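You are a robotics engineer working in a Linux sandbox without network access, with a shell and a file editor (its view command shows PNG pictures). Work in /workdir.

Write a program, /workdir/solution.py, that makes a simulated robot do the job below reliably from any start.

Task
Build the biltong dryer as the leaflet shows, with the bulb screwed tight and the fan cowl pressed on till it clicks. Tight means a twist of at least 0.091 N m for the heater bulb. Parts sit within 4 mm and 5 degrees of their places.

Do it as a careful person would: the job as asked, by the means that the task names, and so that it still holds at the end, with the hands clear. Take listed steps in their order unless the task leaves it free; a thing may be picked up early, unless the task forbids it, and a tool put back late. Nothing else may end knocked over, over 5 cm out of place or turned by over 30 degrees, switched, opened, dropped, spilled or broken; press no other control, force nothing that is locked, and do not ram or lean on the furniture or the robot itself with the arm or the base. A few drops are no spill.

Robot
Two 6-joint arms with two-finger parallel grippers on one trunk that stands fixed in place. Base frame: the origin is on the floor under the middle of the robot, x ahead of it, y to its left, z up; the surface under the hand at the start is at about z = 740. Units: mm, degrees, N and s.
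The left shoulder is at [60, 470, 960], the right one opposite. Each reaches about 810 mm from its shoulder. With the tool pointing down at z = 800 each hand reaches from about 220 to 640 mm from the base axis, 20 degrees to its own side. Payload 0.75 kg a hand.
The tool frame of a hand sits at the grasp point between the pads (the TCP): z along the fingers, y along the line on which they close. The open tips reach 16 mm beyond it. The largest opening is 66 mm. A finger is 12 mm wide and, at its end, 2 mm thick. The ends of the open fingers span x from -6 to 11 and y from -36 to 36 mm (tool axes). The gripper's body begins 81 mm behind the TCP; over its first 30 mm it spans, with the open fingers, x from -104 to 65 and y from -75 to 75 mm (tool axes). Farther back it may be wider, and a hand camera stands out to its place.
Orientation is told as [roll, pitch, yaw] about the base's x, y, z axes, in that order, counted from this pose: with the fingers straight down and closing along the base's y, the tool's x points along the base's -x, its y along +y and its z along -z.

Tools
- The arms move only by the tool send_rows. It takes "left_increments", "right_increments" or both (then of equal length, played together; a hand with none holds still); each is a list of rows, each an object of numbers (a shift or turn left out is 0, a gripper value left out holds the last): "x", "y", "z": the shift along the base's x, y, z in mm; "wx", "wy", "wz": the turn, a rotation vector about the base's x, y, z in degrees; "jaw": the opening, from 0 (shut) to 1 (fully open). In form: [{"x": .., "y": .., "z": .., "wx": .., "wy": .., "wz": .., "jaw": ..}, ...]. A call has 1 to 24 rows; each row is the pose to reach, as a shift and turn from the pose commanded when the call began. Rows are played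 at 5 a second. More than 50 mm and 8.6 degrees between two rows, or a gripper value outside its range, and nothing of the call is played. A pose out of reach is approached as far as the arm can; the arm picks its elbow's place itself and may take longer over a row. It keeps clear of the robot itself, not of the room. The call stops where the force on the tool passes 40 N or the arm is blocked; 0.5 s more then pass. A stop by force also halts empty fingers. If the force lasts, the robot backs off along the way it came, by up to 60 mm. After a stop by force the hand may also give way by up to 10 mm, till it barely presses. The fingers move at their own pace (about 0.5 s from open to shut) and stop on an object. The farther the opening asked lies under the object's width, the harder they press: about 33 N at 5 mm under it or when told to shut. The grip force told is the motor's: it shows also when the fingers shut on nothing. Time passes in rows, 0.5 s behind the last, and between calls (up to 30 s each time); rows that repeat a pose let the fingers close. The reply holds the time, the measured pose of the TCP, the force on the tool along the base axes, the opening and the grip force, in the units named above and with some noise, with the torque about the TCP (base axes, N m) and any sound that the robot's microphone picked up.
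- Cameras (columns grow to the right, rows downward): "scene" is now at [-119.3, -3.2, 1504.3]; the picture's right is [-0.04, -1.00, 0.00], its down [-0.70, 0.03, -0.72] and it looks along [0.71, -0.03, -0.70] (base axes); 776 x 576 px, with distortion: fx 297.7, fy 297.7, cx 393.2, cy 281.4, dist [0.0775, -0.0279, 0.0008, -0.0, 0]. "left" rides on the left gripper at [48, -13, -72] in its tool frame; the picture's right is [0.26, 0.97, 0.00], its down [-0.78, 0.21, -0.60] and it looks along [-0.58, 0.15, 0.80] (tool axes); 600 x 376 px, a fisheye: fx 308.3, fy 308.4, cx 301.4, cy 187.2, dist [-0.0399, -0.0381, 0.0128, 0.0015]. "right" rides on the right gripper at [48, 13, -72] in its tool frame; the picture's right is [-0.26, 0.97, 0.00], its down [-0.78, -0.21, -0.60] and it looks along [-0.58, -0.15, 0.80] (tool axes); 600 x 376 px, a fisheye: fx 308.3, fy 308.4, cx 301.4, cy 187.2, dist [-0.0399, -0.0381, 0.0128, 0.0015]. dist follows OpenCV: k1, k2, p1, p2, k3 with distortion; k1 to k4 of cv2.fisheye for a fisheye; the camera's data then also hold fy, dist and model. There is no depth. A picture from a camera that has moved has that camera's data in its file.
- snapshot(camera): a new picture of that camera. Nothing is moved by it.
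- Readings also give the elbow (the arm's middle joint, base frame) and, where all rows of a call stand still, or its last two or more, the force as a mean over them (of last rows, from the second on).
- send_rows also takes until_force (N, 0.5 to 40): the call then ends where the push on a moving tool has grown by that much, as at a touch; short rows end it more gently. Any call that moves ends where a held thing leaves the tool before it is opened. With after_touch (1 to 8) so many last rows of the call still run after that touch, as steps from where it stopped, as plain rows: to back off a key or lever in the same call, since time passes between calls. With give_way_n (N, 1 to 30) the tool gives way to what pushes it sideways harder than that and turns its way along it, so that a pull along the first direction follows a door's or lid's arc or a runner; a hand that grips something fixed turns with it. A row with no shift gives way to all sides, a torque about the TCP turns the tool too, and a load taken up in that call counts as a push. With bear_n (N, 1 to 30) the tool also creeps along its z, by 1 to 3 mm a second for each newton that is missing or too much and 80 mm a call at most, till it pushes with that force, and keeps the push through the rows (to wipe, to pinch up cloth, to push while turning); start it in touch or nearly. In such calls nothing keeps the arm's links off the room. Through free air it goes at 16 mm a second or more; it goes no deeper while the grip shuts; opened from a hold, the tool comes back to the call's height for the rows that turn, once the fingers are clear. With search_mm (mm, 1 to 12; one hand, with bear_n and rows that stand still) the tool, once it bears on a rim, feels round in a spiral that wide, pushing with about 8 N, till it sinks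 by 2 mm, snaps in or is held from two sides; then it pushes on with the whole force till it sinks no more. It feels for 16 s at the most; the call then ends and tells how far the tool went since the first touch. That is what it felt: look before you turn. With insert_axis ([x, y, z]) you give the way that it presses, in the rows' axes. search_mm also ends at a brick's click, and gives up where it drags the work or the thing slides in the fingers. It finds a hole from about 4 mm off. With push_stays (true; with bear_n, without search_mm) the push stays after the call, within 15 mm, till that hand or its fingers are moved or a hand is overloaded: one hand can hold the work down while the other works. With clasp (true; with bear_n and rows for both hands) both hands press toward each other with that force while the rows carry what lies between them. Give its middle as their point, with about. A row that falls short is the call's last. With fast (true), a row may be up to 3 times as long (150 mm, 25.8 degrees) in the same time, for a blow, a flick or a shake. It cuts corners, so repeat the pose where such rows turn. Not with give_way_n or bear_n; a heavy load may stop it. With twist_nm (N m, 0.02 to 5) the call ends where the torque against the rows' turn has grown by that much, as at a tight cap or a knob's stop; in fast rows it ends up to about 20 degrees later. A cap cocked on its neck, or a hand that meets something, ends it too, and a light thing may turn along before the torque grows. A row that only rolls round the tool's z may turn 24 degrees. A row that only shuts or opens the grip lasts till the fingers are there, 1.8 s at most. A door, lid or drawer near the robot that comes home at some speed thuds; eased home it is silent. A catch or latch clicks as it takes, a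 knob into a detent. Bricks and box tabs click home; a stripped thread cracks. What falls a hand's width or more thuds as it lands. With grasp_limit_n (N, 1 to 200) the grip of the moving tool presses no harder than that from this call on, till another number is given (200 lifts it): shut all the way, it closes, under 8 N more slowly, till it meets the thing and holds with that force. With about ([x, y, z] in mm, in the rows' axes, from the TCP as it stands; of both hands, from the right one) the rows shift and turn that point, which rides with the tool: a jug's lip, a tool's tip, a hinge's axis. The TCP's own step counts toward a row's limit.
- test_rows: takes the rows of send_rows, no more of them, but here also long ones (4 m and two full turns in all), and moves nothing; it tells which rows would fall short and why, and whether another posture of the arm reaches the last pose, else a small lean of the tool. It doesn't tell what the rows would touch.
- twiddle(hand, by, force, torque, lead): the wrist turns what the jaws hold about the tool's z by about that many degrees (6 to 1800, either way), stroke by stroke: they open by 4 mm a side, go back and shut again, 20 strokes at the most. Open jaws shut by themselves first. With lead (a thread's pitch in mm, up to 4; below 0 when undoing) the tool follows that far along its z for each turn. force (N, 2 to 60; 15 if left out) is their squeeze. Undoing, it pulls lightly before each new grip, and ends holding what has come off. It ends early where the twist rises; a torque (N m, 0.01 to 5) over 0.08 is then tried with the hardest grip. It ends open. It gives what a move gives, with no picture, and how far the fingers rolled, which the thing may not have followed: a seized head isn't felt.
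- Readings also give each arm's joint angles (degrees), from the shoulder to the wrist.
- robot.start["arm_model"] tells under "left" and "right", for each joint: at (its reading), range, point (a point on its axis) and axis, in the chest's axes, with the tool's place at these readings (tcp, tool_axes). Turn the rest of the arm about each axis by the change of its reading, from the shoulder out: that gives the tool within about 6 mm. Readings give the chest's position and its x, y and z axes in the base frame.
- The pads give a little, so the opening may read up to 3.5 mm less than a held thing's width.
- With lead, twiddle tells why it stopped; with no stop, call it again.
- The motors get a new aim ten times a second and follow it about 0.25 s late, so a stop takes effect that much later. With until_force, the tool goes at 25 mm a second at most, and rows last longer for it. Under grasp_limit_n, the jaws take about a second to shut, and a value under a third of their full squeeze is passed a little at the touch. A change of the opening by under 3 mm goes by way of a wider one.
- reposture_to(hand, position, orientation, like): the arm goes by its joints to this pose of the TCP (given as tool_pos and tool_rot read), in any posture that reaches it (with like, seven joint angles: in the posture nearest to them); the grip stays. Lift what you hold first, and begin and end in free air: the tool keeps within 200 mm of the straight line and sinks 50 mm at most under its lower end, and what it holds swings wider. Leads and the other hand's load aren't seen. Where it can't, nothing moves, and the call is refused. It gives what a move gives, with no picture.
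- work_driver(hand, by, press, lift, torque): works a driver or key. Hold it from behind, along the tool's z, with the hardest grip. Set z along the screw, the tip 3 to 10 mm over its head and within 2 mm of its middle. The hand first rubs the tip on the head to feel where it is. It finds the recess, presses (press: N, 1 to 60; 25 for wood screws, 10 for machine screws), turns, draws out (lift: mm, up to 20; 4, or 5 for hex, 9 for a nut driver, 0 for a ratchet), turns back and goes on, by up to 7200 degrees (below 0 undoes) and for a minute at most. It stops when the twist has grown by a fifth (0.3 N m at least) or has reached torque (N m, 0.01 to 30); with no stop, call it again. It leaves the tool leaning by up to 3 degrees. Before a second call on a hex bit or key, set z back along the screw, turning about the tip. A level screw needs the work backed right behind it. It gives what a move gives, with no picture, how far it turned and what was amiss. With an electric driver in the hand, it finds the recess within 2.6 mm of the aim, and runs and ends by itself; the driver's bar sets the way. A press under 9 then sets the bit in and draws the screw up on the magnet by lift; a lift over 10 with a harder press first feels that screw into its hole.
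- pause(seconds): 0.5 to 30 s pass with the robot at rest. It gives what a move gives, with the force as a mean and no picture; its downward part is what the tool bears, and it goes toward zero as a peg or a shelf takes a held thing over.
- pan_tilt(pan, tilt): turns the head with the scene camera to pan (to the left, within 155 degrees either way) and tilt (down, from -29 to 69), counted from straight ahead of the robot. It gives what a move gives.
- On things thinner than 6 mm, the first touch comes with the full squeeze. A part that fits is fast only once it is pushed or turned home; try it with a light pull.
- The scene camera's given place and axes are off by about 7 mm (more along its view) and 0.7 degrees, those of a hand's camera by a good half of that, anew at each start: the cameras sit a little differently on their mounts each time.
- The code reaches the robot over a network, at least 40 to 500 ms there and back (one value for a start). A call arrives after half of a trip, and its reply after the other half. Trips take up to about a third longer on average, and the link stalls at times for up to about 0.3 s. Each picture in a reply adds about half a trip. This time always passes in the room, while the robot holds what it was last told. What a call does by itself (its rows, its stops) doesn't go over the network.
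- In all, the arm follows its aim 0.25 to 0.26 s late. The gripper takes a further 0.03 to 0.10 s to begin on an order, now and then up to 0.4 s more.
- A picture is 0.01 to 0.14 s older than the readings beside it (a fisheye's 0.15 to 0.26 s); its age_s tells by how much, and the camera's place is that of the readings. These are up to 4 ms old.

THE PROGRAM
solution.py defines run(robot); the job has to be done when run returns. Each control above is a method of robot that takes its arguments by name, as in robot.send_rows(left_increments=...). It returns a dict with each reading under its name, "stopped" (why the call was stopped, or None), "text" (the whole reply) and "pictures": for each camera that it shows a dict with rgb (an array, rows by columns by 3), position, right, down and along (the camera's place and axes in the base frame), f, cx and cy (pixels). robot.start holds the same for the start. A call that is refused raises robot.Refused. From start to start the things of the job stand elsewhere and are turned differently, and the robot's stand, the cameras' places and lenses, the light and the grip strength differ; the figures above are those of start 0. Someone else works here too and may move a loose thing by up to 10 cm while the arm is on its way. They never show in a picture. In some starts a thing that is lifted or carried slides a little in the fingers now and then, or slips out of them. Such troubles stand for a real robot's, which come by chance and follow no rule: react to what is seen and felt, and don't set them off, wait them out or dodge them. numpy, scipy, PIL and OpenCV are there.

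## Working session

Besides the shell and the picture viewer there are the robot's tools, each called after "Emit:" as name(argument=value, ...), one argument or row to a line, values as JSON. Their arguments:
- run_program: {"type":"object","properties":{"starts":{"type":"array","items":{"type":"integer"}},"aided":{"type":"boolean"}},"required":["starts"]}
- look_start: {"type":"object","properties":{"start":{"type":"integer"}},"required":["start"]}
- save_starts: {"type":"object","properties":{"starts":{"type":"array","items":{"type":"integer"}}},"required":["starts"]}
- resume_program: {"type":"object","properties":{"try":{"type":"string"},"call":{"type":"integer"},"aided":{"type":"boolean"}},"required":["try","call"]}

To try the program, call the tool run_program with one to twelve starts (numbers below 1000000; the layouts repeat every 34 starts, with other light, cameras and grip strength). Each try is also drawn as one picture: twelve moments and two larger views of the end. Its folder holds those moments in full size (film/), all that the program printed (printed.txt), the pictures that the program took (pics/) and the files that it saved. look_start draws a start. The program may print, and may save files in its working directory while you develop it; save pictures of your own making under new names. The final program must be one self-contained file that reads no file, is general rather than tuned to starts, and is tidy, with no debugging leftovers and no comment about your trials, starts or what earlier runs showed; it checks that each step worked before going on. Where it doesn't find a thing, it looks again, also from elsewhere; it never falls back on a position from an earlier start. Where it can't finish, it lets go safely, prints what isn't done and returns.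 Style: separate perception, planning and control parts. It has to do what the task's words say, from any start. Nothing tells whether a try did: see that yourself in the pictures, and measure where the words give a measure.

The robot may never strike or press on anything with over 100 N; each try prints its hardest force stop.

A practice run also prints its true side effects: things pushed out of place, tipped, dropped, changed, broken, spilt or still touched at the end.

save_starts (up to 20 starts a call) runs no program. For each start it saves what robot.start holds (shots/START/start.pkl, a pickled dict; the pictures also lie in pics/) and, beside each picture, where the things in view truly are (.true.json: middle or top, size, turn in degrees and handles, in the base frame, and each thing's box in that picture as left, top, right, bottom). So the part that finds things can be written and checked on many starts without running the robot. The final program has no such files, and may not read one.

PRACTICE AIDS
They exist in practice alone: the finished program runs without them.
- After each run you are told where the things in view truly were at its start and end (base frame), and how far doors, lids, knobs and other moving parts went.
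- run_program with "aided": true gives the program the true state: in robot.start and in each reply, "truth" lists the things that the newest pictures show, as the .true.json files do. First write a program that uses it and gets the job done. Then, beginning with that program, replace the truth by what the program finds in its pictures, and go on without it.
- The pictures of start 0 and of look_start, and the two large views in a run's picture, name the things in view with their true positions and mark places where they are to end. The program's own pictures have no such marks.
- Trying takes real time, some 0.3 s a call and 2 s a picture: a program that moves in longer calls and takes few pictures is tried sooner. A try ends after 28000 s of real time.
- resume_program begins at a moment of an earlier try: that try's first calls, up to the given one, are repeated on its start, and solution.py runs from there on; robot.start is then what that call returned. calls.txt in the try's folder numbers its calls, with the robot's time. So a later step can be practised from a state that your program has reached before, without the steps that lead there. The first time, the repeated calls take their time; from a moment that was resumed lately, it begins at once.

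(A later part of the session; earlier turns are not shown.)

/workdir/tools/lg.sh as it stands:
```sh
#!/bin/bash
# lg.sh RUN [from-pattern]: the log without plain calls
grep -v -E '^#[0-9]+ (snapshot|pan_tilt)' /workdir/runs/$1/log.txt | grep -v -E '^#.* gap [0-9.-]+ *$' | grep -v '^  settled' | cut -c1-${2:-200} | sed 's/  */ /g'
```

```bash
cd /workdir; cat src/5_planning.py
```

```text
# ======================================================================================
# Planning: postures, paths and views
# ======================================================================================

JOINT_LEVERS = np.array([8.0, 8.0, 7.0, 4.0, 4.0, 2.5])  # roughly how far a degree in each joint moves the hand
ROOMY = 80.0


class Trouble(Exception):
    """A step that didn't work, or can't be done as things stand."""


def strain(joints):
    """How awkward postures are: near a joint's end, a straight elbow or a straight wrist. Infinite if unusable."""
    room = np.minimum(joints - JOINT_LOW, JOINT_HIGH + [0, 3, 0, 0, 0, 0] - joints).min(-1)
    bend, nod = joints[..., 2] - ELBOW_KINK, joints[..., 4]
    cost = sum((np.maximum(0, easy - angle) / scale) ** 2
               for angle, easy, scale in ((bend, 50, 18), (nod, 45, 18), (room, 16, 8)))
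    return np.where((room > 6) & (bend > 17) & (nod > 17), cost, np.inf)


def way_length(start, goal):
    return norm((goal - start) * JOINT_LEVERS, axis=-1)


def clearance(centres, radii, obstacles, enough=ROOMY):
    """For each set of balls, the least distance to the obstacles."""
    room = np.full(centres.shape[:-1], float(enough))
    radii = np.broadcast_to(radii, room.shape)
    low, high = (np.moveaxis(centres, -1, 0).copy() + way * radii for way in (-1, 1))
    for thing in obstacles:
        corners = apply(thing.pose, thing.kind.bounds.corners)
        least, most = corners.min(0) - enough, corners.max(0) + enough
        near = (low[Z] < most[Z]) & (low[X] < most[X]) & (low[Y] < most[Y]) & (high[X] > least[X]) & (high[Y] > least[Y])
        if near.any():
            near = np.nonzero(near)
            local = apply(inv(thing.pose), centres[near])
            room[near] = np.minimum(room[near], np.min([solid.distance(local) for solid in thing.kind.bulk], 0) - radii[near])
    return room.min(-1)


class Space:
    """Where one arm can go with its fingers at a gap and with a load, which is given in the tool's frame."""

    def __init__(self, hand, obstacles, gap, load=None):
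        self.hand, self.obstacles, self.loaded = hand, obstacles, load is not None
        pieces = hand_pieces(np.eye(4), gap) + ([load] if load else [])
        self.centres = np.vstack([apply(piece.pose, piece.kind.beads[:, :3]) for piece in pieces])
        kinds = [piece.kind for piece in pieces] + [LOWER_LINK, UPPER_LINK]
        self.radii = np.concatenate([kind.beads[:, 3] for kind in kinds])

    def clearance(self, joints, enough=ROOMY, floor=TABLE_Z):
        _, upper, _, fore, _, tool = link_poses(self.hand, joints)
        centres = np.concatenate([apply(tool, self.centres), apply(fore, LOWER_LINK.beads[:, :3]),
                                  apply(upper, UPPER_LINK.beads[:, :3])], -2)
        return np.minimum(clearance(centres, self.radii, self.obstacles, enough),
                          (centres[..., 2] - self.radii).min(-1) - floor)

    def palm_room(self, joints, kind, pose):
        """How far the palm is from the table and from the thing between the fingers."""
        centres = apply(tool_pose(self.hand, joints), PALM.beads[:, :3])
        return np.minimum(clearance(centres, PALM.beads[:, 3], [Thing(kind, pose)]),
                          (centres[..., 2] - PALM.beads[:, 3]).min(-1) - TABLE_Z) - 5

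    def palm_clearance(self, joints):
        return clearance(apply(tool_pose(self.hand, joints), PALM.beads[:, :3]), PALM.beads[:, 3], self.obstacles, 40)

    def _waypoints(self, ends, count):
        """Postures over both ends and round the way between them, with the hand leaning as it does at the ends."""
        chance, tools = np.random.default_rng(count), tool_pose(self.hand, ends)
        steps = np.array([25, 50, 90, 150, 220])[:, None]
        exits = np.concatenate([move(z=steps) @ tools, tools @ move(z=-steps)]).reshape(-1, 4, 4)
        share = np.clip(chance.uniform(-0.2, 1.2, (count, 1)), 0, 1)
        poses = turn(Z, chance.normal(0, 90, count)) @ tools[share[:, 0].round().astype(int)]
        poses[:, :3, 3] = (tools[0, :3, 3] + share * (tools[1, :3, 3] - tools[0, :3, 3])
                           + chance.normal((-30, 0, 110), (90, 90, 70), (count, 3)))
        direct = ends[0] + share * (ends[1] - ends[0]) + chance.normal([0, -15, 0, 0, 0, 0], 12, (count, 6))
        joints = np.vstack([joints_for(self.hand, np.vstack([exits, poses])), direct[::3]])
        return joints[np.isfinite(strain(joints))]

    def path(self, start, goal):
        """Postures that lead from start to goal, well clear of things and with a load kept upright if that can be."""
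        ends = np.array([start, goal])
        if not np.all((goal > JOINT_LOW + 1) & (goal < JOINT_HIGH - 1)):
            raise Trouble(f"the {self.hand} arm doesn't reach")
        end_room, end_ups = self.clearance(ends), tool_pose(self.hand, ends)[:, 2, :3]
        half_lean = np.degrees(np.arccos(np.clip(end_ups[0] @ end_ups[1], -1, 1))) / 2

        def free(joints):
            needed = np.minimum(margin, (end_room - 1.5 + margin / 200 * way_length(joints[:, None], ends)).min(1))
            upright = (tool_pose(self.hand, joints)[:, 2, :3] @ end_ups.T).max(1) > np.cos(np.radians(half_lean + sway))
            return (self.clearance(joints, margin + 1) > needed) & (upright | (not self.loaded))

        def passable(a, b):
            joints = np.linspace(a, b, 3 + int(way_length(a, b) / 18))
            return free(joints[2::5]).all() and free(joints).all()

        for margin, sway, count in ((30, 20, 150), (18, 20, 300), (18, 40, 400), (6, 50, 600)):
            if passable(start, goal):
                return ends
            waypoints = self._waypoints(ends, count)
            nodes = np.vstack([ends, waypoints[free(waypoints)]])
            route = shortest_route(nodes, ROOMY - self.clearance(nodes), passable)
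            if route:
                return nodes[route]
        raise Trouble(f"the {self.hand} arm finds no free way")


def shortest_route(nodes, tolls, passable):
    """The postures' numbers on a way from the first to the second. Only the legs of promising ways are tested."""
    lengths = way_length(nodes[:, None], nodes) ** 1.4 / 10 + tolls + 1
    passed = set()
    for _ in range(250):
        before = dijkstra(csr_matrix(lengths), indices=0, return_predecessors=True)[1]
        if before[1] < 0:
            break
        route = [1]
        while route[0]:
            route.insert(0, before[route[0]])
        for a, b in set(itertools.pairwise(route)) - passed:
            if passable(nodes[a], nodes[b]):
                passed.add((a, b))
                lengths[a, b] /= 3
            else:
                lengths[a, b] = lengths[b, a] = 0
        if passed.issuperset(itertools.pairwise(route)):
            for index in range(len(route) - 2, 0, -1):
                if passable(nodes[route[index - 1]], nodes[route[index + 1]]):
                    del route[index]
            return route
    return None


def straight_path(hand, start, goal):
    """Postures that take the tool along a straight line."""
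    change = difference(goal, start)
    shares = np.linspace(0, 1, 2 + int(norm(change) / 8))
    joints = joints_for(hand, np.array([displaced(start, share * change) for share in shares]))
    if not np.all((joints > JOINT_LOW + 1) & (joints < JOINT_HIGH - 1)) or joints[:, 2].min() < ELBOW_KINK + 6:
        raise Trouble(f"the {hand} arm doesn't reach")
    return joints


def parking_posture(hand, swing=0.0):
    """High up beside the work, and out of the head's view of it."""
    joints = joints_for(hand, move(300, 440 * SIDE[hand], 1075) @ FINGERS_DOWN)
    return joints * [1, 1, 1, 1, 1, 0] + [swing, 0, 0, 0, 0, 0]


def looking_postures(hand, mount, targets, distances, headings, dips):
    """Postures in which the camera has each target just beyond the fingertips."""
    cameras = (move(*np.transpose(targets)) @ turn(Z, headings) @ turn(Y, 90 + dips) @ move(z=-distances)
               @ turn(Y, -10) @ turn(Z, 90))
    return joints_for(hand, cameras @ inv(mount))


def visibility(camera, points, things):
    """How well a hand's camera at this pose would show each point, from 0 to 1."""
    offsets = points - camera[:3, 3]
    distance, rays = norm(offsets, axis=1), unit(offsets)
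    local = rays @ camera[:3, :3]
    shown = (local[:, 2] > 0.62) & (np.abs(local[:, 1]) < 0.5)
    shown[shown] = first_hits(things, camera[:3, 3], rays[shown])[0] > distance[shown] - 3
    return shown * np.minimum(1, 260 / distance)


def watching_posture(space, mount, part, landmarks, facing):
    """A posture from which a hand sees a part and the landmarks well, looking roughly along or against facing."""
    chance, count = np.random.default_rng(0), 3000
    foot = part.pose[:3, 3]
    targets = foot + chance.uniform(-50, 70, (count, 1)) * [0, 0, 1]
    headings = bearing(foot - SHOULDER[space.hand]) + chance.uniform(-110, 110, count)
    joints = looking_postures(space.hand, mount, targets, chance.uniform(160, 380, count), headings,
                              chance.uniform(15, 65, count))
    joints = joints[strain(joints) < 1][:500]
    joints = joints[space.clearance(joints) > 35][:70]
    if not len(joints):
        raise Trouble(f"the {space.hand} hand has no place to watch from")
    own = apply(part.pose, part.kind.bounds.corners * [1.1, 1.1, 0.7])
    marks = np.vstack([apply(thing.pose, thing.kind.bulk[0].corners) for thing in landmarks])

    def worth(posture):
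        tool = tool_pose(space.hand, posture)
        shown = visibility(tool @ mount, np.vstack([own, marks]), space.obstacles + hand_pieces(tool, WIDEST_GAP)[:2])
        squareness = abs(unit((foot - (tool @ mount)[:3, 3]) * [1, 1, 0]) @ facing)
        return shown[:len(own)].mean() * (0.15 + shown[len(own):].mean()) * (0.6 + min(squareness, 0.8))

    return max(joints, key=worth)


class Tour:
    """Chooses views of the table for the hands, each showing most of what has been seen least."""

    def __init__(self, table, area):
        points = grid(*[np.arange(low, high, 35) for low, high in area.T], [TABLE_Z + 35])
        self.table, self.points = table, points[table.distance(points) < 40]
        self.unseen = np.ones(len(self.points))
        self.visited = {hand: [] for hand in HANDS}
        self.chance = np.random.default_rng(0)

    def next_view(self, space, mount, landmarks, lowest, margin):
        """The next posture for a hand, unlike its earlier ones and with landmarks in view."""
        hand, count = space.hand, 1500
        targets = self.chance.choice(self.points, count)
        headings = bearing(targets - SHOULDER[hand]) + self.chance.uniform(-130, 130, count)
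        joints = looking_postures(hand, mount, targets, self.chance.uniform(200, 400, count), headings,
                                  self.chance.uniform(45, 95, count))
        joints = joints[strain(joints) < 1]
        tips = tool_pose(hand, joints)[:, :3, 3]
        joints = joints[(tips[:, 2] > lowest) & (self.table.distance(tips + [60, 0, 0]) < -100)
                        & (norm((tips - SHOULDER[hand])[:, :2], axis=1) > 220)][:150]
        joints = joints[space.clearance(joints) > margin][:60]
        if not len(joints):
            raise Trouble(f"the {hand} hand has no place to look from")
        corners = np.vstack([apply(thing.pose, thing.kind.bulk[0].corners) for thing in landmarks] + [self.points[:1]])
        shown = np.array([visibility(tool @ mount, np.vstack([self.points, corners]),
                                     space.obstacles + hand_pieces(tool, WIDEST_GAP)[:2]) for tool in tool_pose(hand, joints)])
        steepness = np.clip(1.3 * unit((tool_pose(hand, joints) @ mount)[:, None, :3, 3] - self.points)[..., 2], 0, 1)
        ground, marks = shown[:, :len(self.points)] * steepness, shown[:, len(self.points):]
        novelty = np.min([np.full(len(joints), 90.0)] + [norm((joints - earlier) * [0.5, 1, 1, 1, 1, 0.5], axis=1)
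                                                         for earlier in self.visited[hand]], 0)
        best = np.argmax(ground @ self.unseen * novelty * (1 + np.minimum(marks.sum(1), 8)))
        self.unseen *= 1 - 0.7 * ground[best]
        self.visited[hand].append(joints[best])
        return joints[best]


# ======================================================================================
# Planning: grips, transfers and where to build
# ======================================================================================

PINCH = move(3.5, 0, 10)
OPEN_TO_TAKE, OPEN_TO_LEAVE = 14.0, 7.0
STROKE = 154  # degrees that the wrist turns the bulb at one go
STEADY = (BULB, DISH, SHIELD, ROD, LID, FAN, COWL)  # the kinds that can be set down on the bare table
Grip = collections.namedtuple("Grip", "hand width back_off pose held")  # the tool's pose as it takes, and as it holds


class Grips:
    """The ways to hold a kind, as tool poses in its frame. Those in one column come to the same hold.

    A family is (width, x, y, height of the fingertips, turns about z, largest tilt, cost). The hand tilts about
    the line on which it closes, so that the pads stay flat on the thing. Thin things can also be taken with
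    the hand rolled to one side, as they right themselves in the fingers.
    """

    def __init__(self, kind, lift, rolls, *families):
        variants = []
        for width, x, y, tips, yaws, most_tilt, cost in families:
            for yaw, tilt in grid(yaws, np.linspace(-most_tilt, most_tilt, 1 + 2 * round(most_tilt / 7.5))):
                cosine, sine = np.cos(np.radians(tilt)), abs(np.sin(np.radians(tilt)))
                pinches = (move(x, y, tips + 4) @ turn(X, [0, *rolls]) @ move(z=7 * cosine + 5 * sine - 4)
                           @ turn(Z, yaw) @ FINGERS_DOWN @ turn(Y, tilt))
                depth = min((kind.height - tips) / (cosine + 1e-6), kind.bounds.half[:2].max() / (sine + 1e-6) + 7)
                variants.append((pinches @ inv(PINCH), width, depth + 25, cost + (tilt / 50) ** 2))
        poses, self.widths, self.back_offs, self.costs = map(np.array, zip(*variants))
        self.poses = np.vstack(turn(Z, np.arange(0, 360, kind.period or 15))[:, None, None] @ poses.swapaxes(0, 1))
        self.lift = lift

    def choose(self, hand, column, row, held_row):
        return Grip(hand, self.widths[column], self.back_offs[column], *self.poses[[row, held_row], column])


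GRIPS = {kind: Grips(kind, *rest) for kind, *rest in (
    (BASE, 0, (), (44.6, 0, 0, DECK + 2, np.arange(0, 180, 15), 60, 0)),
    (LID, 30, (), (49.8, 0, 0, LID_DECK + 2, (0, 90), 60, 0)),
    (BULB, 35, (), (25.6, 0, 0, 27, [0], 68, 0)),
    (DISH, 30, (), (45.4, 0, 0, 6, [90], 60, 0), (3, 21.2, 0, 7, (90, 270), 38, 3), (3, 0, 35.7, 7, (0, 180), 30, 4)),
    (SHIELD, 40, (), (54, 0, 0, 40, [0], 68, 0), (54, 0, 0, 52, [0], 45, 2)),
    (POST, 35, (), (20, 0, 0, 155, [0], 90, 0)),
    (MESH, 50, (-14, -7, 7, 14), (4, 0, 0, 142, [0], 60, 0)),
    (PANE, 50, (-21, -14, -7, 7, 14, 21), *[(4, x, 0, 138, [0], 60, abs(x) / 10) for x in (-25, 0, 25)]),
< truncated lines 275-371 >
... thing.kind, GRIPS[thing.kind]
    x, y, yaw = grid(*[np.arange(low, high, 20) for low, high in WORK_AREA.T], np.arange(0, kind.period or 1, 15)).T
    poses = move(x, y, TABLE_Z) @ turn(Z, yaw)
    room = np.minimum(floor_gaps(kind, poses, obstacles + keep_out).min(0), edge_gaps(kind, poses, table))
    reach = np.array([norm(poses[:, :2, 3] - SHOULDER[hand][:2], axis=1) for hand in HANDS])
    chance = np.random.default_rng(0)
    some = np.concatenate([chance.permutation(np.flatnonzero((room > 12) & (reach.min(0) > 240) & (within < 660)))[:60]
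                           for within in (reach.max(0), reach.min(0))])
    poses, to, on = poses[some], [], []
    for hand in HANDS:
        there = handling_costs(hand, kind, poses).min(1) + grips.costs
        to.append(there + handling_costs(hand, kind, thing.pose, obstacles).min(0))
        on.append(there + handling_costs(hand, kind, goal, later_obstacles, ENTRIES[kind].height).min(0))
    crowding = -np.minimum(room[some], 60) / 20
    order = np.argsort(np.min(to, (0, 2)) + np.minimum(np.min(on, (0, 2)), 40) + crowding)
    least, best = np.inf, None
    for count, i in enumerate(order[:50]):
        transfer = Transfer(kind, thing.pose, poses[i], obstacles, grips.lift)
        cost = transfer.cost + min(Transfer(kind, poses[i], goal, later_obstacles).cost, 40) + crowding[i]
        if cost < least:
            least, best = cost, transfer
        if count > max(5, least):
            break
    if not best:
        raise Trouble(f"the {kind.name} can't be taken anywhere")
    return best


def allotment_costs(parts, goals, obstacles=None):
    """What it costs at best to bring like parts to their goals. Without obstacles, for each row of goals."""
    kind = parts[0].kind
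    grips, costs = GRIPS[kind], 60.0
    for hand in HANDS:
        taking = np.array([handling_costs(hand, kind, part.pose, obstacles).min(0) for part in parts]) + grips.costs
        leaving = np.stack([handling_costs(hand, kind, goal, obstacles, ENTRIES[kind].height).min(-2)
                            for goal in np.moveaxis(goals, -3, 0)], -2)
        direct = (leaving[..., None, :] + taking).min(-1)
        relayed = leaving.min(-1, keepdims=True) + (3 if kind in STEADY else 25 if kind is POST else 60)
        costs = np.minimum(costs, np.minimum(direct, relayed))
    orders = np.array(list(itertools.permutations(range(len(parts)))))
    return costs[..., np.arange(len(parts)), orders].sum(-1).min(-1)


def scene_before(kind, things, base):
    """The things as they will stand when it is a kind's turn, with the base at this pose."""
    earlier = list(itertools.takewhile(lambda other: other is not kind, PLACES))
    return ([thing for thing in things if thing.kind not in earlier + [BASE]] + [Thing(BASE, base)]
            + [Thing(other, base @ place) for other in earlier for place in PLACES[other]])


def screwing_postures(hand, bulb):
    """Postures with the tool on the axis of a bulb, or of each of a stack, and the wrist's last joint at its middle."""
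    return joints_for(hand, bulb @ move(z=40) @ FINGERS_DOWN) * [1, 1, 1, 1, 1, 0]


def steadying_postures(hand, base):
    """Postures in which shut fingertips bear on the base far from its middle, with the hand leaning outward."""
    spots = np.vstack([grid([-102, 102], [-28, 28]), grid([-62, 62], [-67, 67])])
    index, swing, tilt, roll = grid(range(len(spots)), [-40, 0, 40], [30, 42, 54], np.arange(0, 360, 45)).T
    x, y = spots[index.astype(int)].T
    tools = (base @ move(x, y, DECK + 3) @ turn(Z, bearing(np.c_[x, y]) + swing) @ turn(Y, tilt) @ turn(Z, roll)
             @ FINGERS_DOWN @ move(-4, 0, -17))
    joints = joints_for(hand, np.stack([tools, move(z=25) @ tools]))
    return joints[0, np.isfinite(strain(joints)).all(0) & (np.ptp(joints, axis=0).max(1) < 40)]


def screwing_plan(base, obstacles):
    """The hand that screws the bulb in, the posture in which its strokes begin, and that of the other hand."""
    choices = []
    for hand, other in itertools.permutations(HANDS):
        upright, holds = screwing_postures(hand, base @ PLACES[BULB][0]), steadying_postures(other, base)
        if not np.isfinite(strain(upright)) or not len(holds):
            continue
        hold_rooms = Space(other, obstacles + arm_pieces(hand, upright, 40)[3:], 0).clearance(holds, 30)
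        for middle in range(-80, 81, 40):
            stroke = upright + (middle + SIDE[hand] * np.linspace(STROKE, -STROKE, 7)[:, None] / 2) * np.eye(6)[5]
            swept = [piece for tool in tool_pose(hand, stroke) for piece in hand_pieces(tool, 40)]
            rooms = np.minimum(hold_rooms, Space(other, swept, 0).clearance(holds, 30))
            rooms = np.minimum(rooms, Space(hand, obstacles, 40).palm_clearance(stroke).min())
            costs = np.where(rooms > 3, strain(upright) + strain(holds) + abs(middle) / 100 - rooms / 4, np.inf)
            choices.append((costs.min(), hand, stroke[0], holds[costs.argmin()]))
    cost, *plan = min(choices, key=lambda choice: choice[0], default=[np.inf])
    if not np.isfinite(cost):
        raise Trouble("there is no room to hold the base and turn the bulb")
    return plan


def pressing_plan(cowl, obstacles):
    """The hand and posture with which to press two fingertips on the cowl's top."""
    yaw, tilt = grid(range(0, 360, 15), range(-40, 41, 10)).T
    tools = cowl @ move(z=COWL.height) @ turn(Z, yaw) @ FINGERS_DOWN @ turn(Y, tilt) @ move(-4, 0, -17)
    choices = []
    for hand in HANDS:
        joints = joints_for(hand, np.stack([tools, move(z=40) @ tools]))
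        costs = strain(joints).max(0) + (tilt / 25) ** 2 + np.abs(wrap(yaw, 90)) / 15 + joints[0, :, 1] / 20
        costs[(Space(hand, obstacles, 45).clearance(np.nan_to_num(joints[1])) < 20) | np.isnan(costs)] = np.inf
        choices.append((costs.min(), hand, joints[0, costs.argmin()]))
    return min(choices, key=lambda choice: choice[0])[1:]


def building_costs(base, things):
    """How awkward the build is with the base at a pose. A stack of poses is judged by the arms' postures alone."""
    costs = 2 * np.minimum(50, np.min([strain(screwing_postures(hand, base @ PLACES[BULB][0])) for hand in HANDS], 0))
    for kind in (POST, MESH, PANE, LID):
        parts = [thing for thing in things if thing.kind is kind]
        obstacles = [thing for thing in scene_before(kind, things, base) if thing.kind is not kind] if base.ndim == 2 else None
        if parts:
            costs = costs + allotment_costs(parts, base[..., None, :, :] @ PLACES[kind][:len(parts)], obstacles)
    return costs


def cheapest_ways(tolls, start):
    """Costs and predecessors of the cheapest ways through a 3-D grid whose last axis is a ring."""
    index = np.arange(tolls.size).reshape(tolls.shape)
    free = np.flatnonzero(np.isfinite(tolls))
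    steps = grid(*[(-1, 0, 1)] * 3)[:13].astype(int)
    ends = np.array([np.roll(index, step, (0, 1, 2)).flat[free] for step in steps])
    costs = norm(steps, axis=1)[:, None] * (tolls.flat[free] + tolls.flat[ends]) / 2
    usable = np.isfinite(costs)
    graph = csr_matrix((costs[usable], (np.broadcast_to(free, ends.shape)[usable], ends[usable])), (tolls.size,) * 2)
    return dijkstra(graph, directed=False, indices=start, return_predecessors=True)


def base_route(base, things, table):
    """The poses through which to slide the base to where both hands build best, and the things in its way."""
    offsets = np.arange(-70, 70) * 10.0
    xs, ys = (at + offsets[np.abs(at + offsets - middle) < span] for at, middle, span in zip(base.middle, (500, 150), (300, 400)))
    x, y, yaw = grid(xs, ys, bearing(base.pose[:3, 0]) + np.arange(0, 180, 5)).T
    poses = move(x, y, base.pose[2, 3]) @ turn(Z, yaw)
    start = np.argmin(np.hypot(x - base.middle[0], y - base.middle[1]))
    loose = [thing for thing in things if thing.kind in STEADY]
    fixed = [thing for thing in things if thing not in loose + [base]]
    fixed_gaps, loose_gaps = floor_gaps(BASE, poses, fixed), floor_gaps(BASE, poses, loose)
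    room = np.minimum(fixed_gaps.min(0), edge_gaps(BASE, poses, table) + 8)
    touched = loose_gaps < np.clip(loose_gaps[:, [start]] - 1, 0, 9)
    efforts = np.array([6.0 if thing.kind is LID else 2.5 for thing in loose])
    tolls = np.where(room > min(5, room[start] - 1), 0.05 + 0.02 * np.maximum(0, 15 - room) + 0.1 * efforts @ touched, np.inf)
    tolls = tolls.reshape(len(xs), len(ys), -1)
    tolls[[0, -1]] = tolls[:, [0, -1]] = np.inf
    lengths, before = cheapest_ways(tolls, start)
    reach = np.max([np.hypot(x - at[0], y - at[1]) for at in SHOULDER.values()], 0)
    ends = np.flatnonzero(np.isfinite(lengths) & (room > 12))
    ends = np.r_[start, np.random.default_rng(0).permutation(ends[np.argsort(reach[ends])][:9000])[:350]]
    tall = [thing.middle[2] + thing.kind.bounds.half[2] > TABLE_Z + 80 for thing in fixed]
    costs = np.maximum(0, 50 - fixed_gaps[tall][:, ends].min(0)) / 10
    choices = []
    for end, cost in zip(ends, costs):
        route = [end]
        while route[0] != start:
            route.insert(0, before[route[0]])
        in_way = touched[:, route].any(1)
        squeeze = np.maximum(0, min(12, room[start]) - room[route].min()) / 3
        choices.append((cost + efforts @ in_way + squeeze + 0.04 * len(route) + 2 * (end != start), route, in_way))
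    promising = np.argsort([choice[0] for choice in choices] + building_costs(poses[ends], things))[:30]
    _, route, in_way = choices[min(promising, key=lambda i: choices[i][0] + building_costs(poses[ends[i]], things))]
    return (move(x[route], y[route], base.pose[2, 3]) @ turn(Z, np.unwrap(yaw[route], period=180)),
            list(itertools.compress(loose, in_way)))


def sliding_grip(route, obstacles):
    """The grip on the base that takes it farthest along a route, and the number of poses that it gets through."""
    grips, choices = GRIPS[BASE], []
    for hand in HANDS:
        taking = handling_costs(hand, BASE, route[0], obstacles) + grips.costs
        joints = joints_for(hand, route[:, None, None] @ grips.poses)
        strains = np.where(np.abs(np.diff(joints, axis=0, prepend=joints[:1])).max(-1) < 30, strain(joints), np.inf)
        counts = np.isfinite(np.cumsum(strains, 0)).sum(0)
        costs = taking + np.nan_to_num(strains, posinf=0).mean(0) + 20 * (counts < len(route)) - counts
        space = Space(hand, obstacles, grips.widths[0] + OPEN_TO_LEAVE)
        for i, j in zip(*np.unravel_index(np.argsort(costs, None)[:25], costs.shape)):
            if np.isfinite(costs[i, j]):
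                count = np.cumprod(space.clearance(joints[:counts[i, j], i, j], 10) > 3).sum()
                choices.append((costs[i, j] + 20 * (count < counts[i, j]) + counts[i, j] - count, grips.choose(hand, j, i, i), count))
    if not choices:
        raise Trouble("no hand can take hold of the base")
    return min(choices, key=lambda choice: choice[0])[1:]


# ======================================================================================
# Planning: how each part goes in
# ======================================================================================

class Entry:
    """A part's way into its place. The arms are less exact than the fits, so most parts go in leaning:
    one corner dips in where there is room, is swept home, and then guides the rest.

    height: how far above its place the part is brought. rim: the height below which it is in.
    corner, slopes: the leading corner, and how steeply the part rises from it along x and y.
    stops, sweep, finish: points (x, y, z, share of the slopes) of that corner, counted outward and up from
    its place. The arm settles at each stop, and finishes only if the part is in after the sweep.
    """

    def __init__(self, height, rim, stops, sweep, finish, corner=(0, 0), slopes=(0, 0), push=0.0, play=3.0):
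        self.push, self.play = push, play
        self.height, self.rim, self.stops, self.sweep, self.finish = height, rim, stops, sweep, finish
        self.corner, self.slopes = np.array(corner), np.array(slopes)
        self.tolerance = np.array([1.2, 1.2, 0.9, 0.8, 0.8, 0.5] if sweep else [0.8, 0.8, 2, 0.8, 0.8, 0.6])

    def lead(self, sides):
        return move(*self.corner * sides)

    def poses(self, points, sides):
        """The part's poses in its place's frame, when the corner on these sides of x and y leads."""
        tilt = np.r_[0, 0, 0, (self.slopes * sides)[::-1] * [-1, 1], 0]
        return np.array([move(*(self.corner + (x, y)) * sides, z) @ from_twist(share * tilt) @ inv(self.lead(sides))
                         for x, y, z, share in points])

    def best_sides(self, space, goal, hold):
        """The sides that can lead, easiest first."""
        choices = grid([-1, 1], [-1, 1])
        joints = joints_for(space.hand, goal @ [self.poses(self.stops + self.sweep, sides) for sides in choices] @ inv(hold))
        costs = strain(joints).max(1) - space.clearance(np.nan_to_num(joints), 25).min(1) / 4
        if not np.isfinite(costs).any():
            raise Trouble(f"the {space.hand} arm doesn't reach the place")
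        return [choices[i] for i in np.argsort(costs) if costs[i] < costs.min() + 2]


def straight_entry(height, rim, stir):
    """Short parts go straight down, and are stirred round under light pressure till they drop in."""
    turns = np.arange(17) / 8
    radii, depths = np.interp(turns, (0, 1, 2), (0, stir, 0)), np.interp(turns, (0, 1.3, 2), (rim - 1, rim - 3, 0))
    spiral = np.c_[radii * np.cos(2 * np.pi * turns), radii * np.sin(2 * np.pi * turns), depths, 0 * turns]
    return Entry(height, rim, [(0, 0, rim + 6, 0)], [], spiral)


def panel_entry(half_length, slope):
    """The posts rock at a touch. Each is pushed back by an edge, and falls onto it as that slides past the slot."""
    def shake(z, share):
        return [(0, y, z, share) for y in (0, 3.5, -3.5, 2, 0)]

    return Entry(185, 167.7, [(-10, 0, 176, 1), (-10, 0, 160, 1)],
                 shake(160, 1) + [(7.5, 0, 160, 1), (7.5, 0, 157, 0)] + shake(152, 0),
                 [(0, 0, 0, 0)], (half_length, 0), (slope, 0))


ENTRIES = {
    BULB: straight_entry(35, 8, 3),
    DISH: straight_entry(28, 4, 2.5),
    SHIELD: straight_entry(72, 9, 1.5),
    POST: Entry(40, 22.3, [(-5, -5, 27, 1)], [(-5, -5, 19.5, 1), (4, 4, 18, 1)],
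                [(4, 4, 13, 0.55), (1, 1, 6, 0), (0, 0, 0, 0)], (10, 10), (11.5, 11.5), push=1.5, play=2.0),
    MESH: panel_entry(49, 10),
    PANE: panel_entry(84, 6),
    ROD: straight_entry(30, 8, 0),
    LID: Entry(30, 8, [(5, 5, 17, 1), (5, 5, 3.5, 1)], [(-3, -3, 3, 1), (-2.5, -2.5, 0, 0)], [(0, 0, 0, 0)], (100, 65), (3, 4.5)),
    FAN: Entry(32, 12.3, [(-3, -3, 19, 1), (-3, -3, 10, 1)], [(3, 3, 7, 1), (2, 2, 3, 0)], [(0, 0, 0, 0)], (20, 20), (8, 8)),
    COWL: Entry(45, 12.3, [(2, 2, 29, 1), (2, 2, 10, 1)], [(-3, -3, 8, 1), (-2, -2, 3, 0)], [(0, 0, 0, 0)], (25, 25), (6, 6)),
}
```

```bash
cd /workdir; cat src/4_finding.py; cat solution.py; cat tools/trace.py tools/head.py tools/l2.sh
```

```text
# ======================================================================================
# Perception: finding things
# ======================================================================================

WORK_AREA = np.array([[150.0, -720.0], [860.0, 720.0]])
ON_TABLE = (15, 15, 0.1, 0.05, 0.05, 6)
ON_ANYTHING = (15, 15, 6, 6, 6, 8)
ROUGHLY = (15, 15, 12, 2, 1, 6)
NUDGED = (5, 5, 0.7, 0.5, 0.5, 4)
IN_HAND = (3, 0.4, 3, 0.4, 3, 0.4)
ALONG_AXIS = (0.05, 0.05, 5, 0.01, 0.01, 0.01)
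UNSTEADY = (0.4, 0.4, 0.4, 0.07, 0.07, 0.07)


def around(point, span):
    return np.array([point[:2] - span, point[:2] + span])


def accounted_for(picture, scene, colour, height):
    """A mask of the pixels where known things may show this colour, or may hide what is at this height."""
    mask = np.zeros(picture.rgb.shape[:2], np.uint8)
    share = np.linspace(0, 1, 5)[:, None, None]
    for thing in scene + picture.screens:
        eye = apply(inv(thing.pose), picture.eye)[0]
        for solid in thing.kind.bulk:
            if solid.colour in (colour, BLUE, UNSEEN) or apply(thing.pose, solid.corners)[:, 2].max() > height - 2:
                edges = solid.outline(eye)
                points = apply(thing.pose, (edges[:, 0] * share + edges[:, 1] * (1 - share)).reshape(-1, 3))
                if np.any(unit(points - picture.eye) @ picture.pose[:3, 2] > 0.4):
                    pixels = picture.project(points)
                    polygon = pixels[np.argsort(bearing(pixels - pixels.mean(0)))]
                    cv2.fillPoly(mask, [np.clip(polygon, -1e4, 1e4).round().astype(np.int32)], 1)
    return cv2.dilate(mask, np.ones((3, 3), np.uint8))


def plan_view(pictures, scene, colour, xs, ys, height):
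    """How much the pictures show of a colour at each point of a level grid."""
    points = grid(xs, ys, [height])
    total, weights = 0.25 * 0.05, 0.05
    for picture in pictures:
        pixels = np.float32(picture.project(points)).reshape(len(xs), len(ys), 2)
        hidden = cv2.remap(accounted_for(picture, scene, colour, height), pixels, None, cv2.INTER_NEAREST)
        detail = picture.focal[0] * (picture.eye[2] - height) / np.sum((points - picture.eye) ** 2, 1)
        weight = np.clip(detail, 0, 1).reshape(hidden.shape) * (hidden == 0) * picture.contains(pixels)
        shown = cv2.remap(likeness(colour, picture.rgb * picture.gain), pixels, None, cv2.INTER_LINEAR)
        total, weights = total + weight * shown, weights + weight
    return np.float32(total / weights)


def likely_poses(kind, pictures, scene, area, floor, count):
    """The poses within an area at which the kind's probes score best, each with its score."""
    cell = 3.0 if kind.radius < 70 else 5.0
    pad = int(max(norm(points[:, :2], axis=1).max() for _, _, points in kind.probes) / cell) + 2
    xs, ys = (np.arange(low - pad * cell, high + pad * cell, cell) for low, high in area.T)
    shape = (len(xs) - 2 * pad, len(ys) - 2 * pad)
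    layers = {(colour, z): plan_view(pictures, scene, colour, xs, ys, floor + z)
              for colour, z in {(colour, z) for colour, _, points in kind.probes for z in points[:, 2]}}
    best, best_yaw = np.full(shape, -1, np.float32), np.zeros(shape, np.float32)
    for yaw in np.arange(0, kind.period or 1, 5 if kind.radius > 55 else 15):
        score = np.zeros(shape, np.float32)
        for colour, weight, points in kind.probes:
            cells = np.round(apply(turn(Z, yaw), points)[:, :2] / cell).astype(int) + pad
            score += np.float32(weight / len(points)) * sum(
                layers[colour, z][i:i + shape[0], j:j + shape[1]] for (i, j), z in zip(cells, points[:, 2]))
        best_yaw[score > best] = yaw
        best = np.maximum(best, score)
    for _ in range(count):
        i, j = np.unravel_index(best.argmax(), shape)
        if best[i, j] > 0.25:
            yield best[i, j], move(xs[i + pad], ys[j + pad], floor) @ turn(Z, float(best_yaw[i, j]))
        cv2.circle(best, (int(j), int(i)), 8, -1, cv2.FILLED)


def agreement(outlines):
    """The share of the outlines' points that lie on edges in the pictures."""
    return sum(outline.agreeing().sum() for outline in outlines) / (sum(len(o.points) for o in outlines) + 4)


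def level(thing):
    """A rod looks the same however it has rolled; its grips count on its y lying level."""
    if thing.kind is ROD:
        thing.pose = thing.pose @ move(z=5) @ turn(X, -bearing(thing.pose[2, [2, 1]])) @ move(z=-5)


def spot(kind, pictures, scene, area, spread, floors=(TABLE_Z,)):
    """Looks for one more thing of a kind. Returns it with the parts that it holds, or an empty list."""
    best, found = 0.0, []
    guesses = [guess for floor in floors for guess in likely_poses(kind, pictures, scene, area, floor, 4)]
    for score, pose in sorted(guesses, key=lambda guess: -guess[0]):
        if score < best:
            break
        group = [Thing(kind, pose)] + [Thing(held, pose @ place) for held, place in kind.holds]
        blur = 8 * max(picture.focal[0] / norm(pose[:3, 3] - picture.eye) for picture in pictures)
        outlines = fit(pictures, group, [Freedom(group, pose, spread)], scene + group, (2 + blur, 2 + blur / 2, 2))
        quality = agreement(outlines)
        if quality > 0.45 and score * quality > max(best, 0.22):
            best, found = score * quality, group
            level(group[0])
            group[0].note = (score, quality)
    return found


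def find_table(picture):
    """The table top as a solid: the hull of the large green areas."""
    xs, ys = np.arange(100.0, 1100, 8), np.arange(-1000.0, 1000, 8)
    green = np.uint8(plan_view([picture], [], GREEN, xs, ys, TABLE_Z) > 0.6)
    _, labels = cv2.connectedComponents(cv2.dilate(cv2.erode(green, np.ones((4, 4))), np.ones((14, 14))))
    areas = np.bincount(labels.ravel(), labels.ravel() > 0)
    i, j = np.nonzero((areas[labels] > areas.max() / 10) & cv2.erode(green, np.ones((3, 3))))
    corners = cv2.approxPolyDP(cv2.convexHull(np.float32(np.c_[xs[i], ys[j]])), 6, True)[:, 0]
    return Solid(GREEN, [(x, y, z) for x, y in corners for z in (0, 2 * TABLE_Z)])


def find_mount(calibration, picture, gap):
    """Finds where a hand's camera sits, from how it shows the open fingers."""
    fingers = hand_pieces(np.eye(4), gap)[:2]
    picture.pose, picture.arms, picture.finger_places = calibration.given_mount, [], []
    freedom = Freedom([picture], picture.pose, (4, 4, 4, 0.35, 0.35, 0.35))
    quality = agreement(fit([picture], fingers, [freedom], fingers, (40, 25, 12, 8, 5, 3, 2, 2)))
    calibration.mount = picture.pose
    return quality


def coarse_turn(picture, scene):
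    """The turn of a camera that best lays the colours of known things on those in its picture."""
    pixels = grid(np.arange(4, picture.size[0], 9), np.arange(4, picture.size[1], 9))
    rays = picture.rays(pixels)
    _, colours, _ = first_hits(scene, picture.eye, rays)
    landing = picture.eye[:2] + rays[:, :2] * (TABLE_Z - picture.eye[2]) / np.minimum(rays[:, 2:], -1e-3)
    known = np.where(colours == GREEN, np.all((landing > WORK_AREA[0]) & (landing < WORK_AREA[1]), 1), colours <= WHITE)
    rays, colours = rays[known], colours[known]
    shown = np.stack([cv2.blur(likeness(colour, picture.rgb * picture.gain), (7, 7)) for colour in range(WHITE + 1)])
    shown[:, accounted_for(picture, [], BLACK, 0) > 0] = 0.5

    def score(vector):
        seen_at = picture.project(picture.eye + rays @ from_twist(np.r_[0, 0, 0, vector])[:3, :3])
        column, row = np.clip(seen_at, 0, picture.size - 1).astype(int).T
        return np.where(picture.contains(seen_at), shown[colours, row, column], 0.5) @ np.where(colours == GREEN, 0.4, 1)

    best = np.zeros(3)
    for step, count in ((3.0, 5), (1.0, 2)):
        best = max(best + step * grid(*[np.arange(-count, count + 1)] * 3), key=score)
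    return best


def register(picture, calibration, landmarks):
    """Adds a picture to an arm's calibration, which may still be far off."""
    if len(calibration.members) < 3:
        picture.pose = displaced(picture.pose, np.r_[0, 0, 0, coarse_turn(picture, landmarks + [PLATFORM])])
    fit([picture], landmarks, [Freedom([picture], picture.pose, (15, 15, 15, 3, 3, 3))], landmarks, (24, 16, 10, 6))
    calibration.learn(picture)


def adjust(pictures, calibrations, groups, slack, reaches):
    """Fits the arms' calibrations, the pictures and the groups of things to one another."""
    things = [thing for group in groups for thing in group.members]
    return fit(pictures, things, list(calibrations) + groups + slack, things + [PLATFORM], reaches)


def refine(group, pictures, scene, spread):
    """Lays things that move as one on close pictures. Where these don't show them, they stay and this is False."""
    poses = [thing.pose for thing in group]
    freedom = Freedom(group, move(*group[0].middle), spread)
    if agreement(fit(pictures, group[:1], [freedom], scene, (14, 8, 5, 3, 2))) > 0.35:
        level(group[0])
        return True
    for thing, pose in zip(group, poses):
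        thing.pose = pose
    return False


def relate(part, frame, spread, hosts, pictures, scene):
    """Measures a part against the things that it goes onto, in its own hand's picture and in further ones.

    Returns how the hand's pose has to be corrected, and how well the part and its hosts were seen.
    """
    hand = Freedom([pictures[0], part], frame, (1.5, 1.5, 1.5, 0.2, 0.2, 0.2))
    freedoms = [hand, Freedom([part], frame, spread), Freedom(hosts, hosts[0].pose, (2, 2, 0.02, 0.01, 0.01, 1))]
    freedoms += [Freedom([picture], picture.pose, (1.5, 1.5, 1.5, 0.25, 0.25, 0.25)) for picture in pictures[1:]]
    landmarks = [host for host in hosts if host.kind in (BASE, LID)]
    outlines = fit(pictures, [part] + landmarks, freedoms, scene, (14, 8, 5, 3, 2, 2))
    return (hand.frame @ inv(frame), agreement([outline for outline in outlines if outline.thing is part]),
            agreement([outline for outline in outlines if outline.thing is not part]))


class Eyes:
    """Takes pictures and gives each the pose that its camera truly had."""

    def __init__(self, robot, arms):
        self.robot, self.arms = robot, arms
        self.head_error = np.eye(4)
        self.gains = {}
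        self.biases = {hand: [] for hand in HANDS}

    def take(self, camera):
        return self.develop(camera, self.robot.snapshot(camera=camera)["pictures"][camera])

    def develop(self, camera, data):
        screens = [piece for hand, arm in self.arms.items() if hand != camera for piece in arm.pieces()]
        if camera == "scene":
            picture = Picture(data, camera_pose(data) @ self.head_error, screens)
        else:
            arm = self.arms[camera]
            tool = camera_pose(data) @ inv(arm.calibration.given_mount)
            self.biases[camera].append(tool_pose(camera, arm.reading)[:3, 3] - tool[:3, 3])
            arm.reading = joints_for(camera, move(*np.median(self.biases[camera], 0)) @ tool)
            picture = Picture(data, arm.calibration.camera(arm.reading), screens, arm.pieces()[:2], arm.reading)
        picture.balance(self.gains.get(camera))
        self.gains.setdefault(camera, picture.gain)
        return picture
exec(open('/workdir/tools/head.py').read()); exec(open('/workdir/tools/trace.py').read())
@guarded
def run(robot):
    shop=Workshop(Spy(robot)); shop.wake(); shop.survey(); checkpoint(shop,'survey')
    for t in shop.things: log('FOUND',desc(t))
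    if start_no()<31:
        b=Builder(shop); b.set_base(); b.build([POST,MESH,PANE,ROD,LID,FAN,COWL])
# development tracing: wraps the program's functions with logging, overlays and checkpoints
import functools,glob
def shot(pics,outs,things,tag):
    ims=[draw(p,outs,things,2) for p in pics if p.fisheye][-2:]
    if ims: cv2.imwrite('o_%s_%s.jpg'%(''.join(c for c in pics[0].name if c.isdigit()).zfill(4),tag),np.hstack(ims))
_fit=fit; LAST={}
def fit(pictures,things,freedoms,scene,reaches):
    o=_fit(pictures,things,freedoms,scene,reaches); who=sys._getframe(1).f_code.co_name
    if who not in('spot','register','adjust','find_mount'):
        log('  %s'%who,' '.join('%s:%s'%(t.kind.name[:5],'/'.join('%.2f(%d)'%(agreement([x]),len(x.points)) for x in o if x.thing is t)) for t in things),*[str(f.used.round(1)+0).replace('0.','.').replace(' . ',' 0 ') if 0 else '('+' '.join('%.2g'%round(v,1) if abs(v)>=.05 else '0' for v in f.used)+')' for f in freedoms[:2]]); shot(pictures,o,[],who)
    return o
def wrapm(cls,name,before=None,after=None):
    f=getattr(cls,name)
    def g(self,*a,**k):
        if before: before(self,*a,**k)
        r=f(self,*a,**k)
        if after: after(self,r,*a,**k)
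        return r
    setattr(cls,name,g)
def _t(self,*a): log('TROUBLE',*a); Exception.__init__(self,*a)
Trouble.__init__=_t
def ck(b,tag): save(b,'ck%d.pkl'%b.shop.robot.n); log('CHECKPOINT',b.shop.robot.n,tag)
wrapm(Arm,'settle',None,lambda s,r,goal,offset=np.eye(4),tolerance=None:log('  settled',difference(goal,s.tool@offset).round(1)))
wrapm(Workshop,'take',lambda s,t,g:log('TAKE',desc(t),g.hand,'tilt %d roll %d'%(lean(g.pose),np.degrees(np.arcsin((t.pose@g.pose)[2,1])))))
wrapm(Builder,'set_aside',lambda s,t,*a,**k:log('ASIDE',desc(t)))
wrapm(Workshop,'bring',lambda s,t,tr:log('BRING cost %.1f'%tr.cost,tr.goal[:3,3].round()))
def _sg(s,r,arm,place): LAST['goal']=r; LAST['part']=arm.load; log('  SIGHT',to_twist(inv(r)@arm.load.pose).round(1))
wrapm(Builder,'sight',None,_sg)
wrapm(Arm,'carry',None,lambda s,r,poses,*v:len(poses)>1 and LAST.get('part') is s.load and log('  CARRIED',to_twist(inv(LAST['goal'])@s.load.pose).round(1),'dq',(s.joints-joints_for(s.hand,poses[-1]@inv(s.hold))).round(1)))
wrapm(Builder,'insert',None,lambda s,r,arm,place:log('INSERTED',to_twist(inv(s.base.pose@place)@arm.load.pose).round(1)))
wrapm(Builder,'add',None,lambda s,r,p,pl:ck(s,p.kind.name))
wrapm(Builder,'set_base',None,lambda s,r:ck(s,'base'))
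wrapm(Builder,'tighten',None,lambda s,r,b:ck(s,'tight'))
def start_no(): return int(os.getcwd().split('start')[-1])
def resume(robot,path):
    o=restore(path,Spy(robot,int(path.split('ck')[-1][:-4]))); b=o if isinstance(o,Builder) else Builder(o)
    for a,t in itertools.permutations(b.shop.arms.values()): a.twin=t
    return b
def guarded(f):
    def run(robot):
        try: f(robot)
        except Exception as e: log(traceback.format_exc()); print('EXC',repr(e))
    return run
Arm.push=0.0; Arm.in_command=True
wrapm(Builder,'bulb_height',None,lambda s,r,*a:log('BULBZ %.1f'%r,desc(s.base)))
import sys,os; sys.path.insert(0,'/workdir/tools'); os.environ['OPENBLAS_NUM_THREADS']='1'
import build; build.load(globals()); exec(compile(open('/workdir/tools/dev.py').read(),'/workdir/tools/dev.py','exec'))
#!/bin/bash
# compact log
/workdir/tools/lg.sh $1 260 | grep -v -E '^ (refine|relate|put_down|CARRIED)|^FOUND|twist_nm|^BRING|^ASIDE|^BULBZ|^Traceback|^ [A-Za-z~^]*[a-z~^]' | sed -E 's/ yaw.*\] (left|right)/ \1/; s/\[ /[/g; s/ \]/]/g; s/CHECKPOINT/CK/; s/SIGHT/S/; s/INSERTED/IN/' | awk '/^(TAKE|TROUBLE|#)/{printf "\n"} {printf "%s ",$0} END{print ""}'
```

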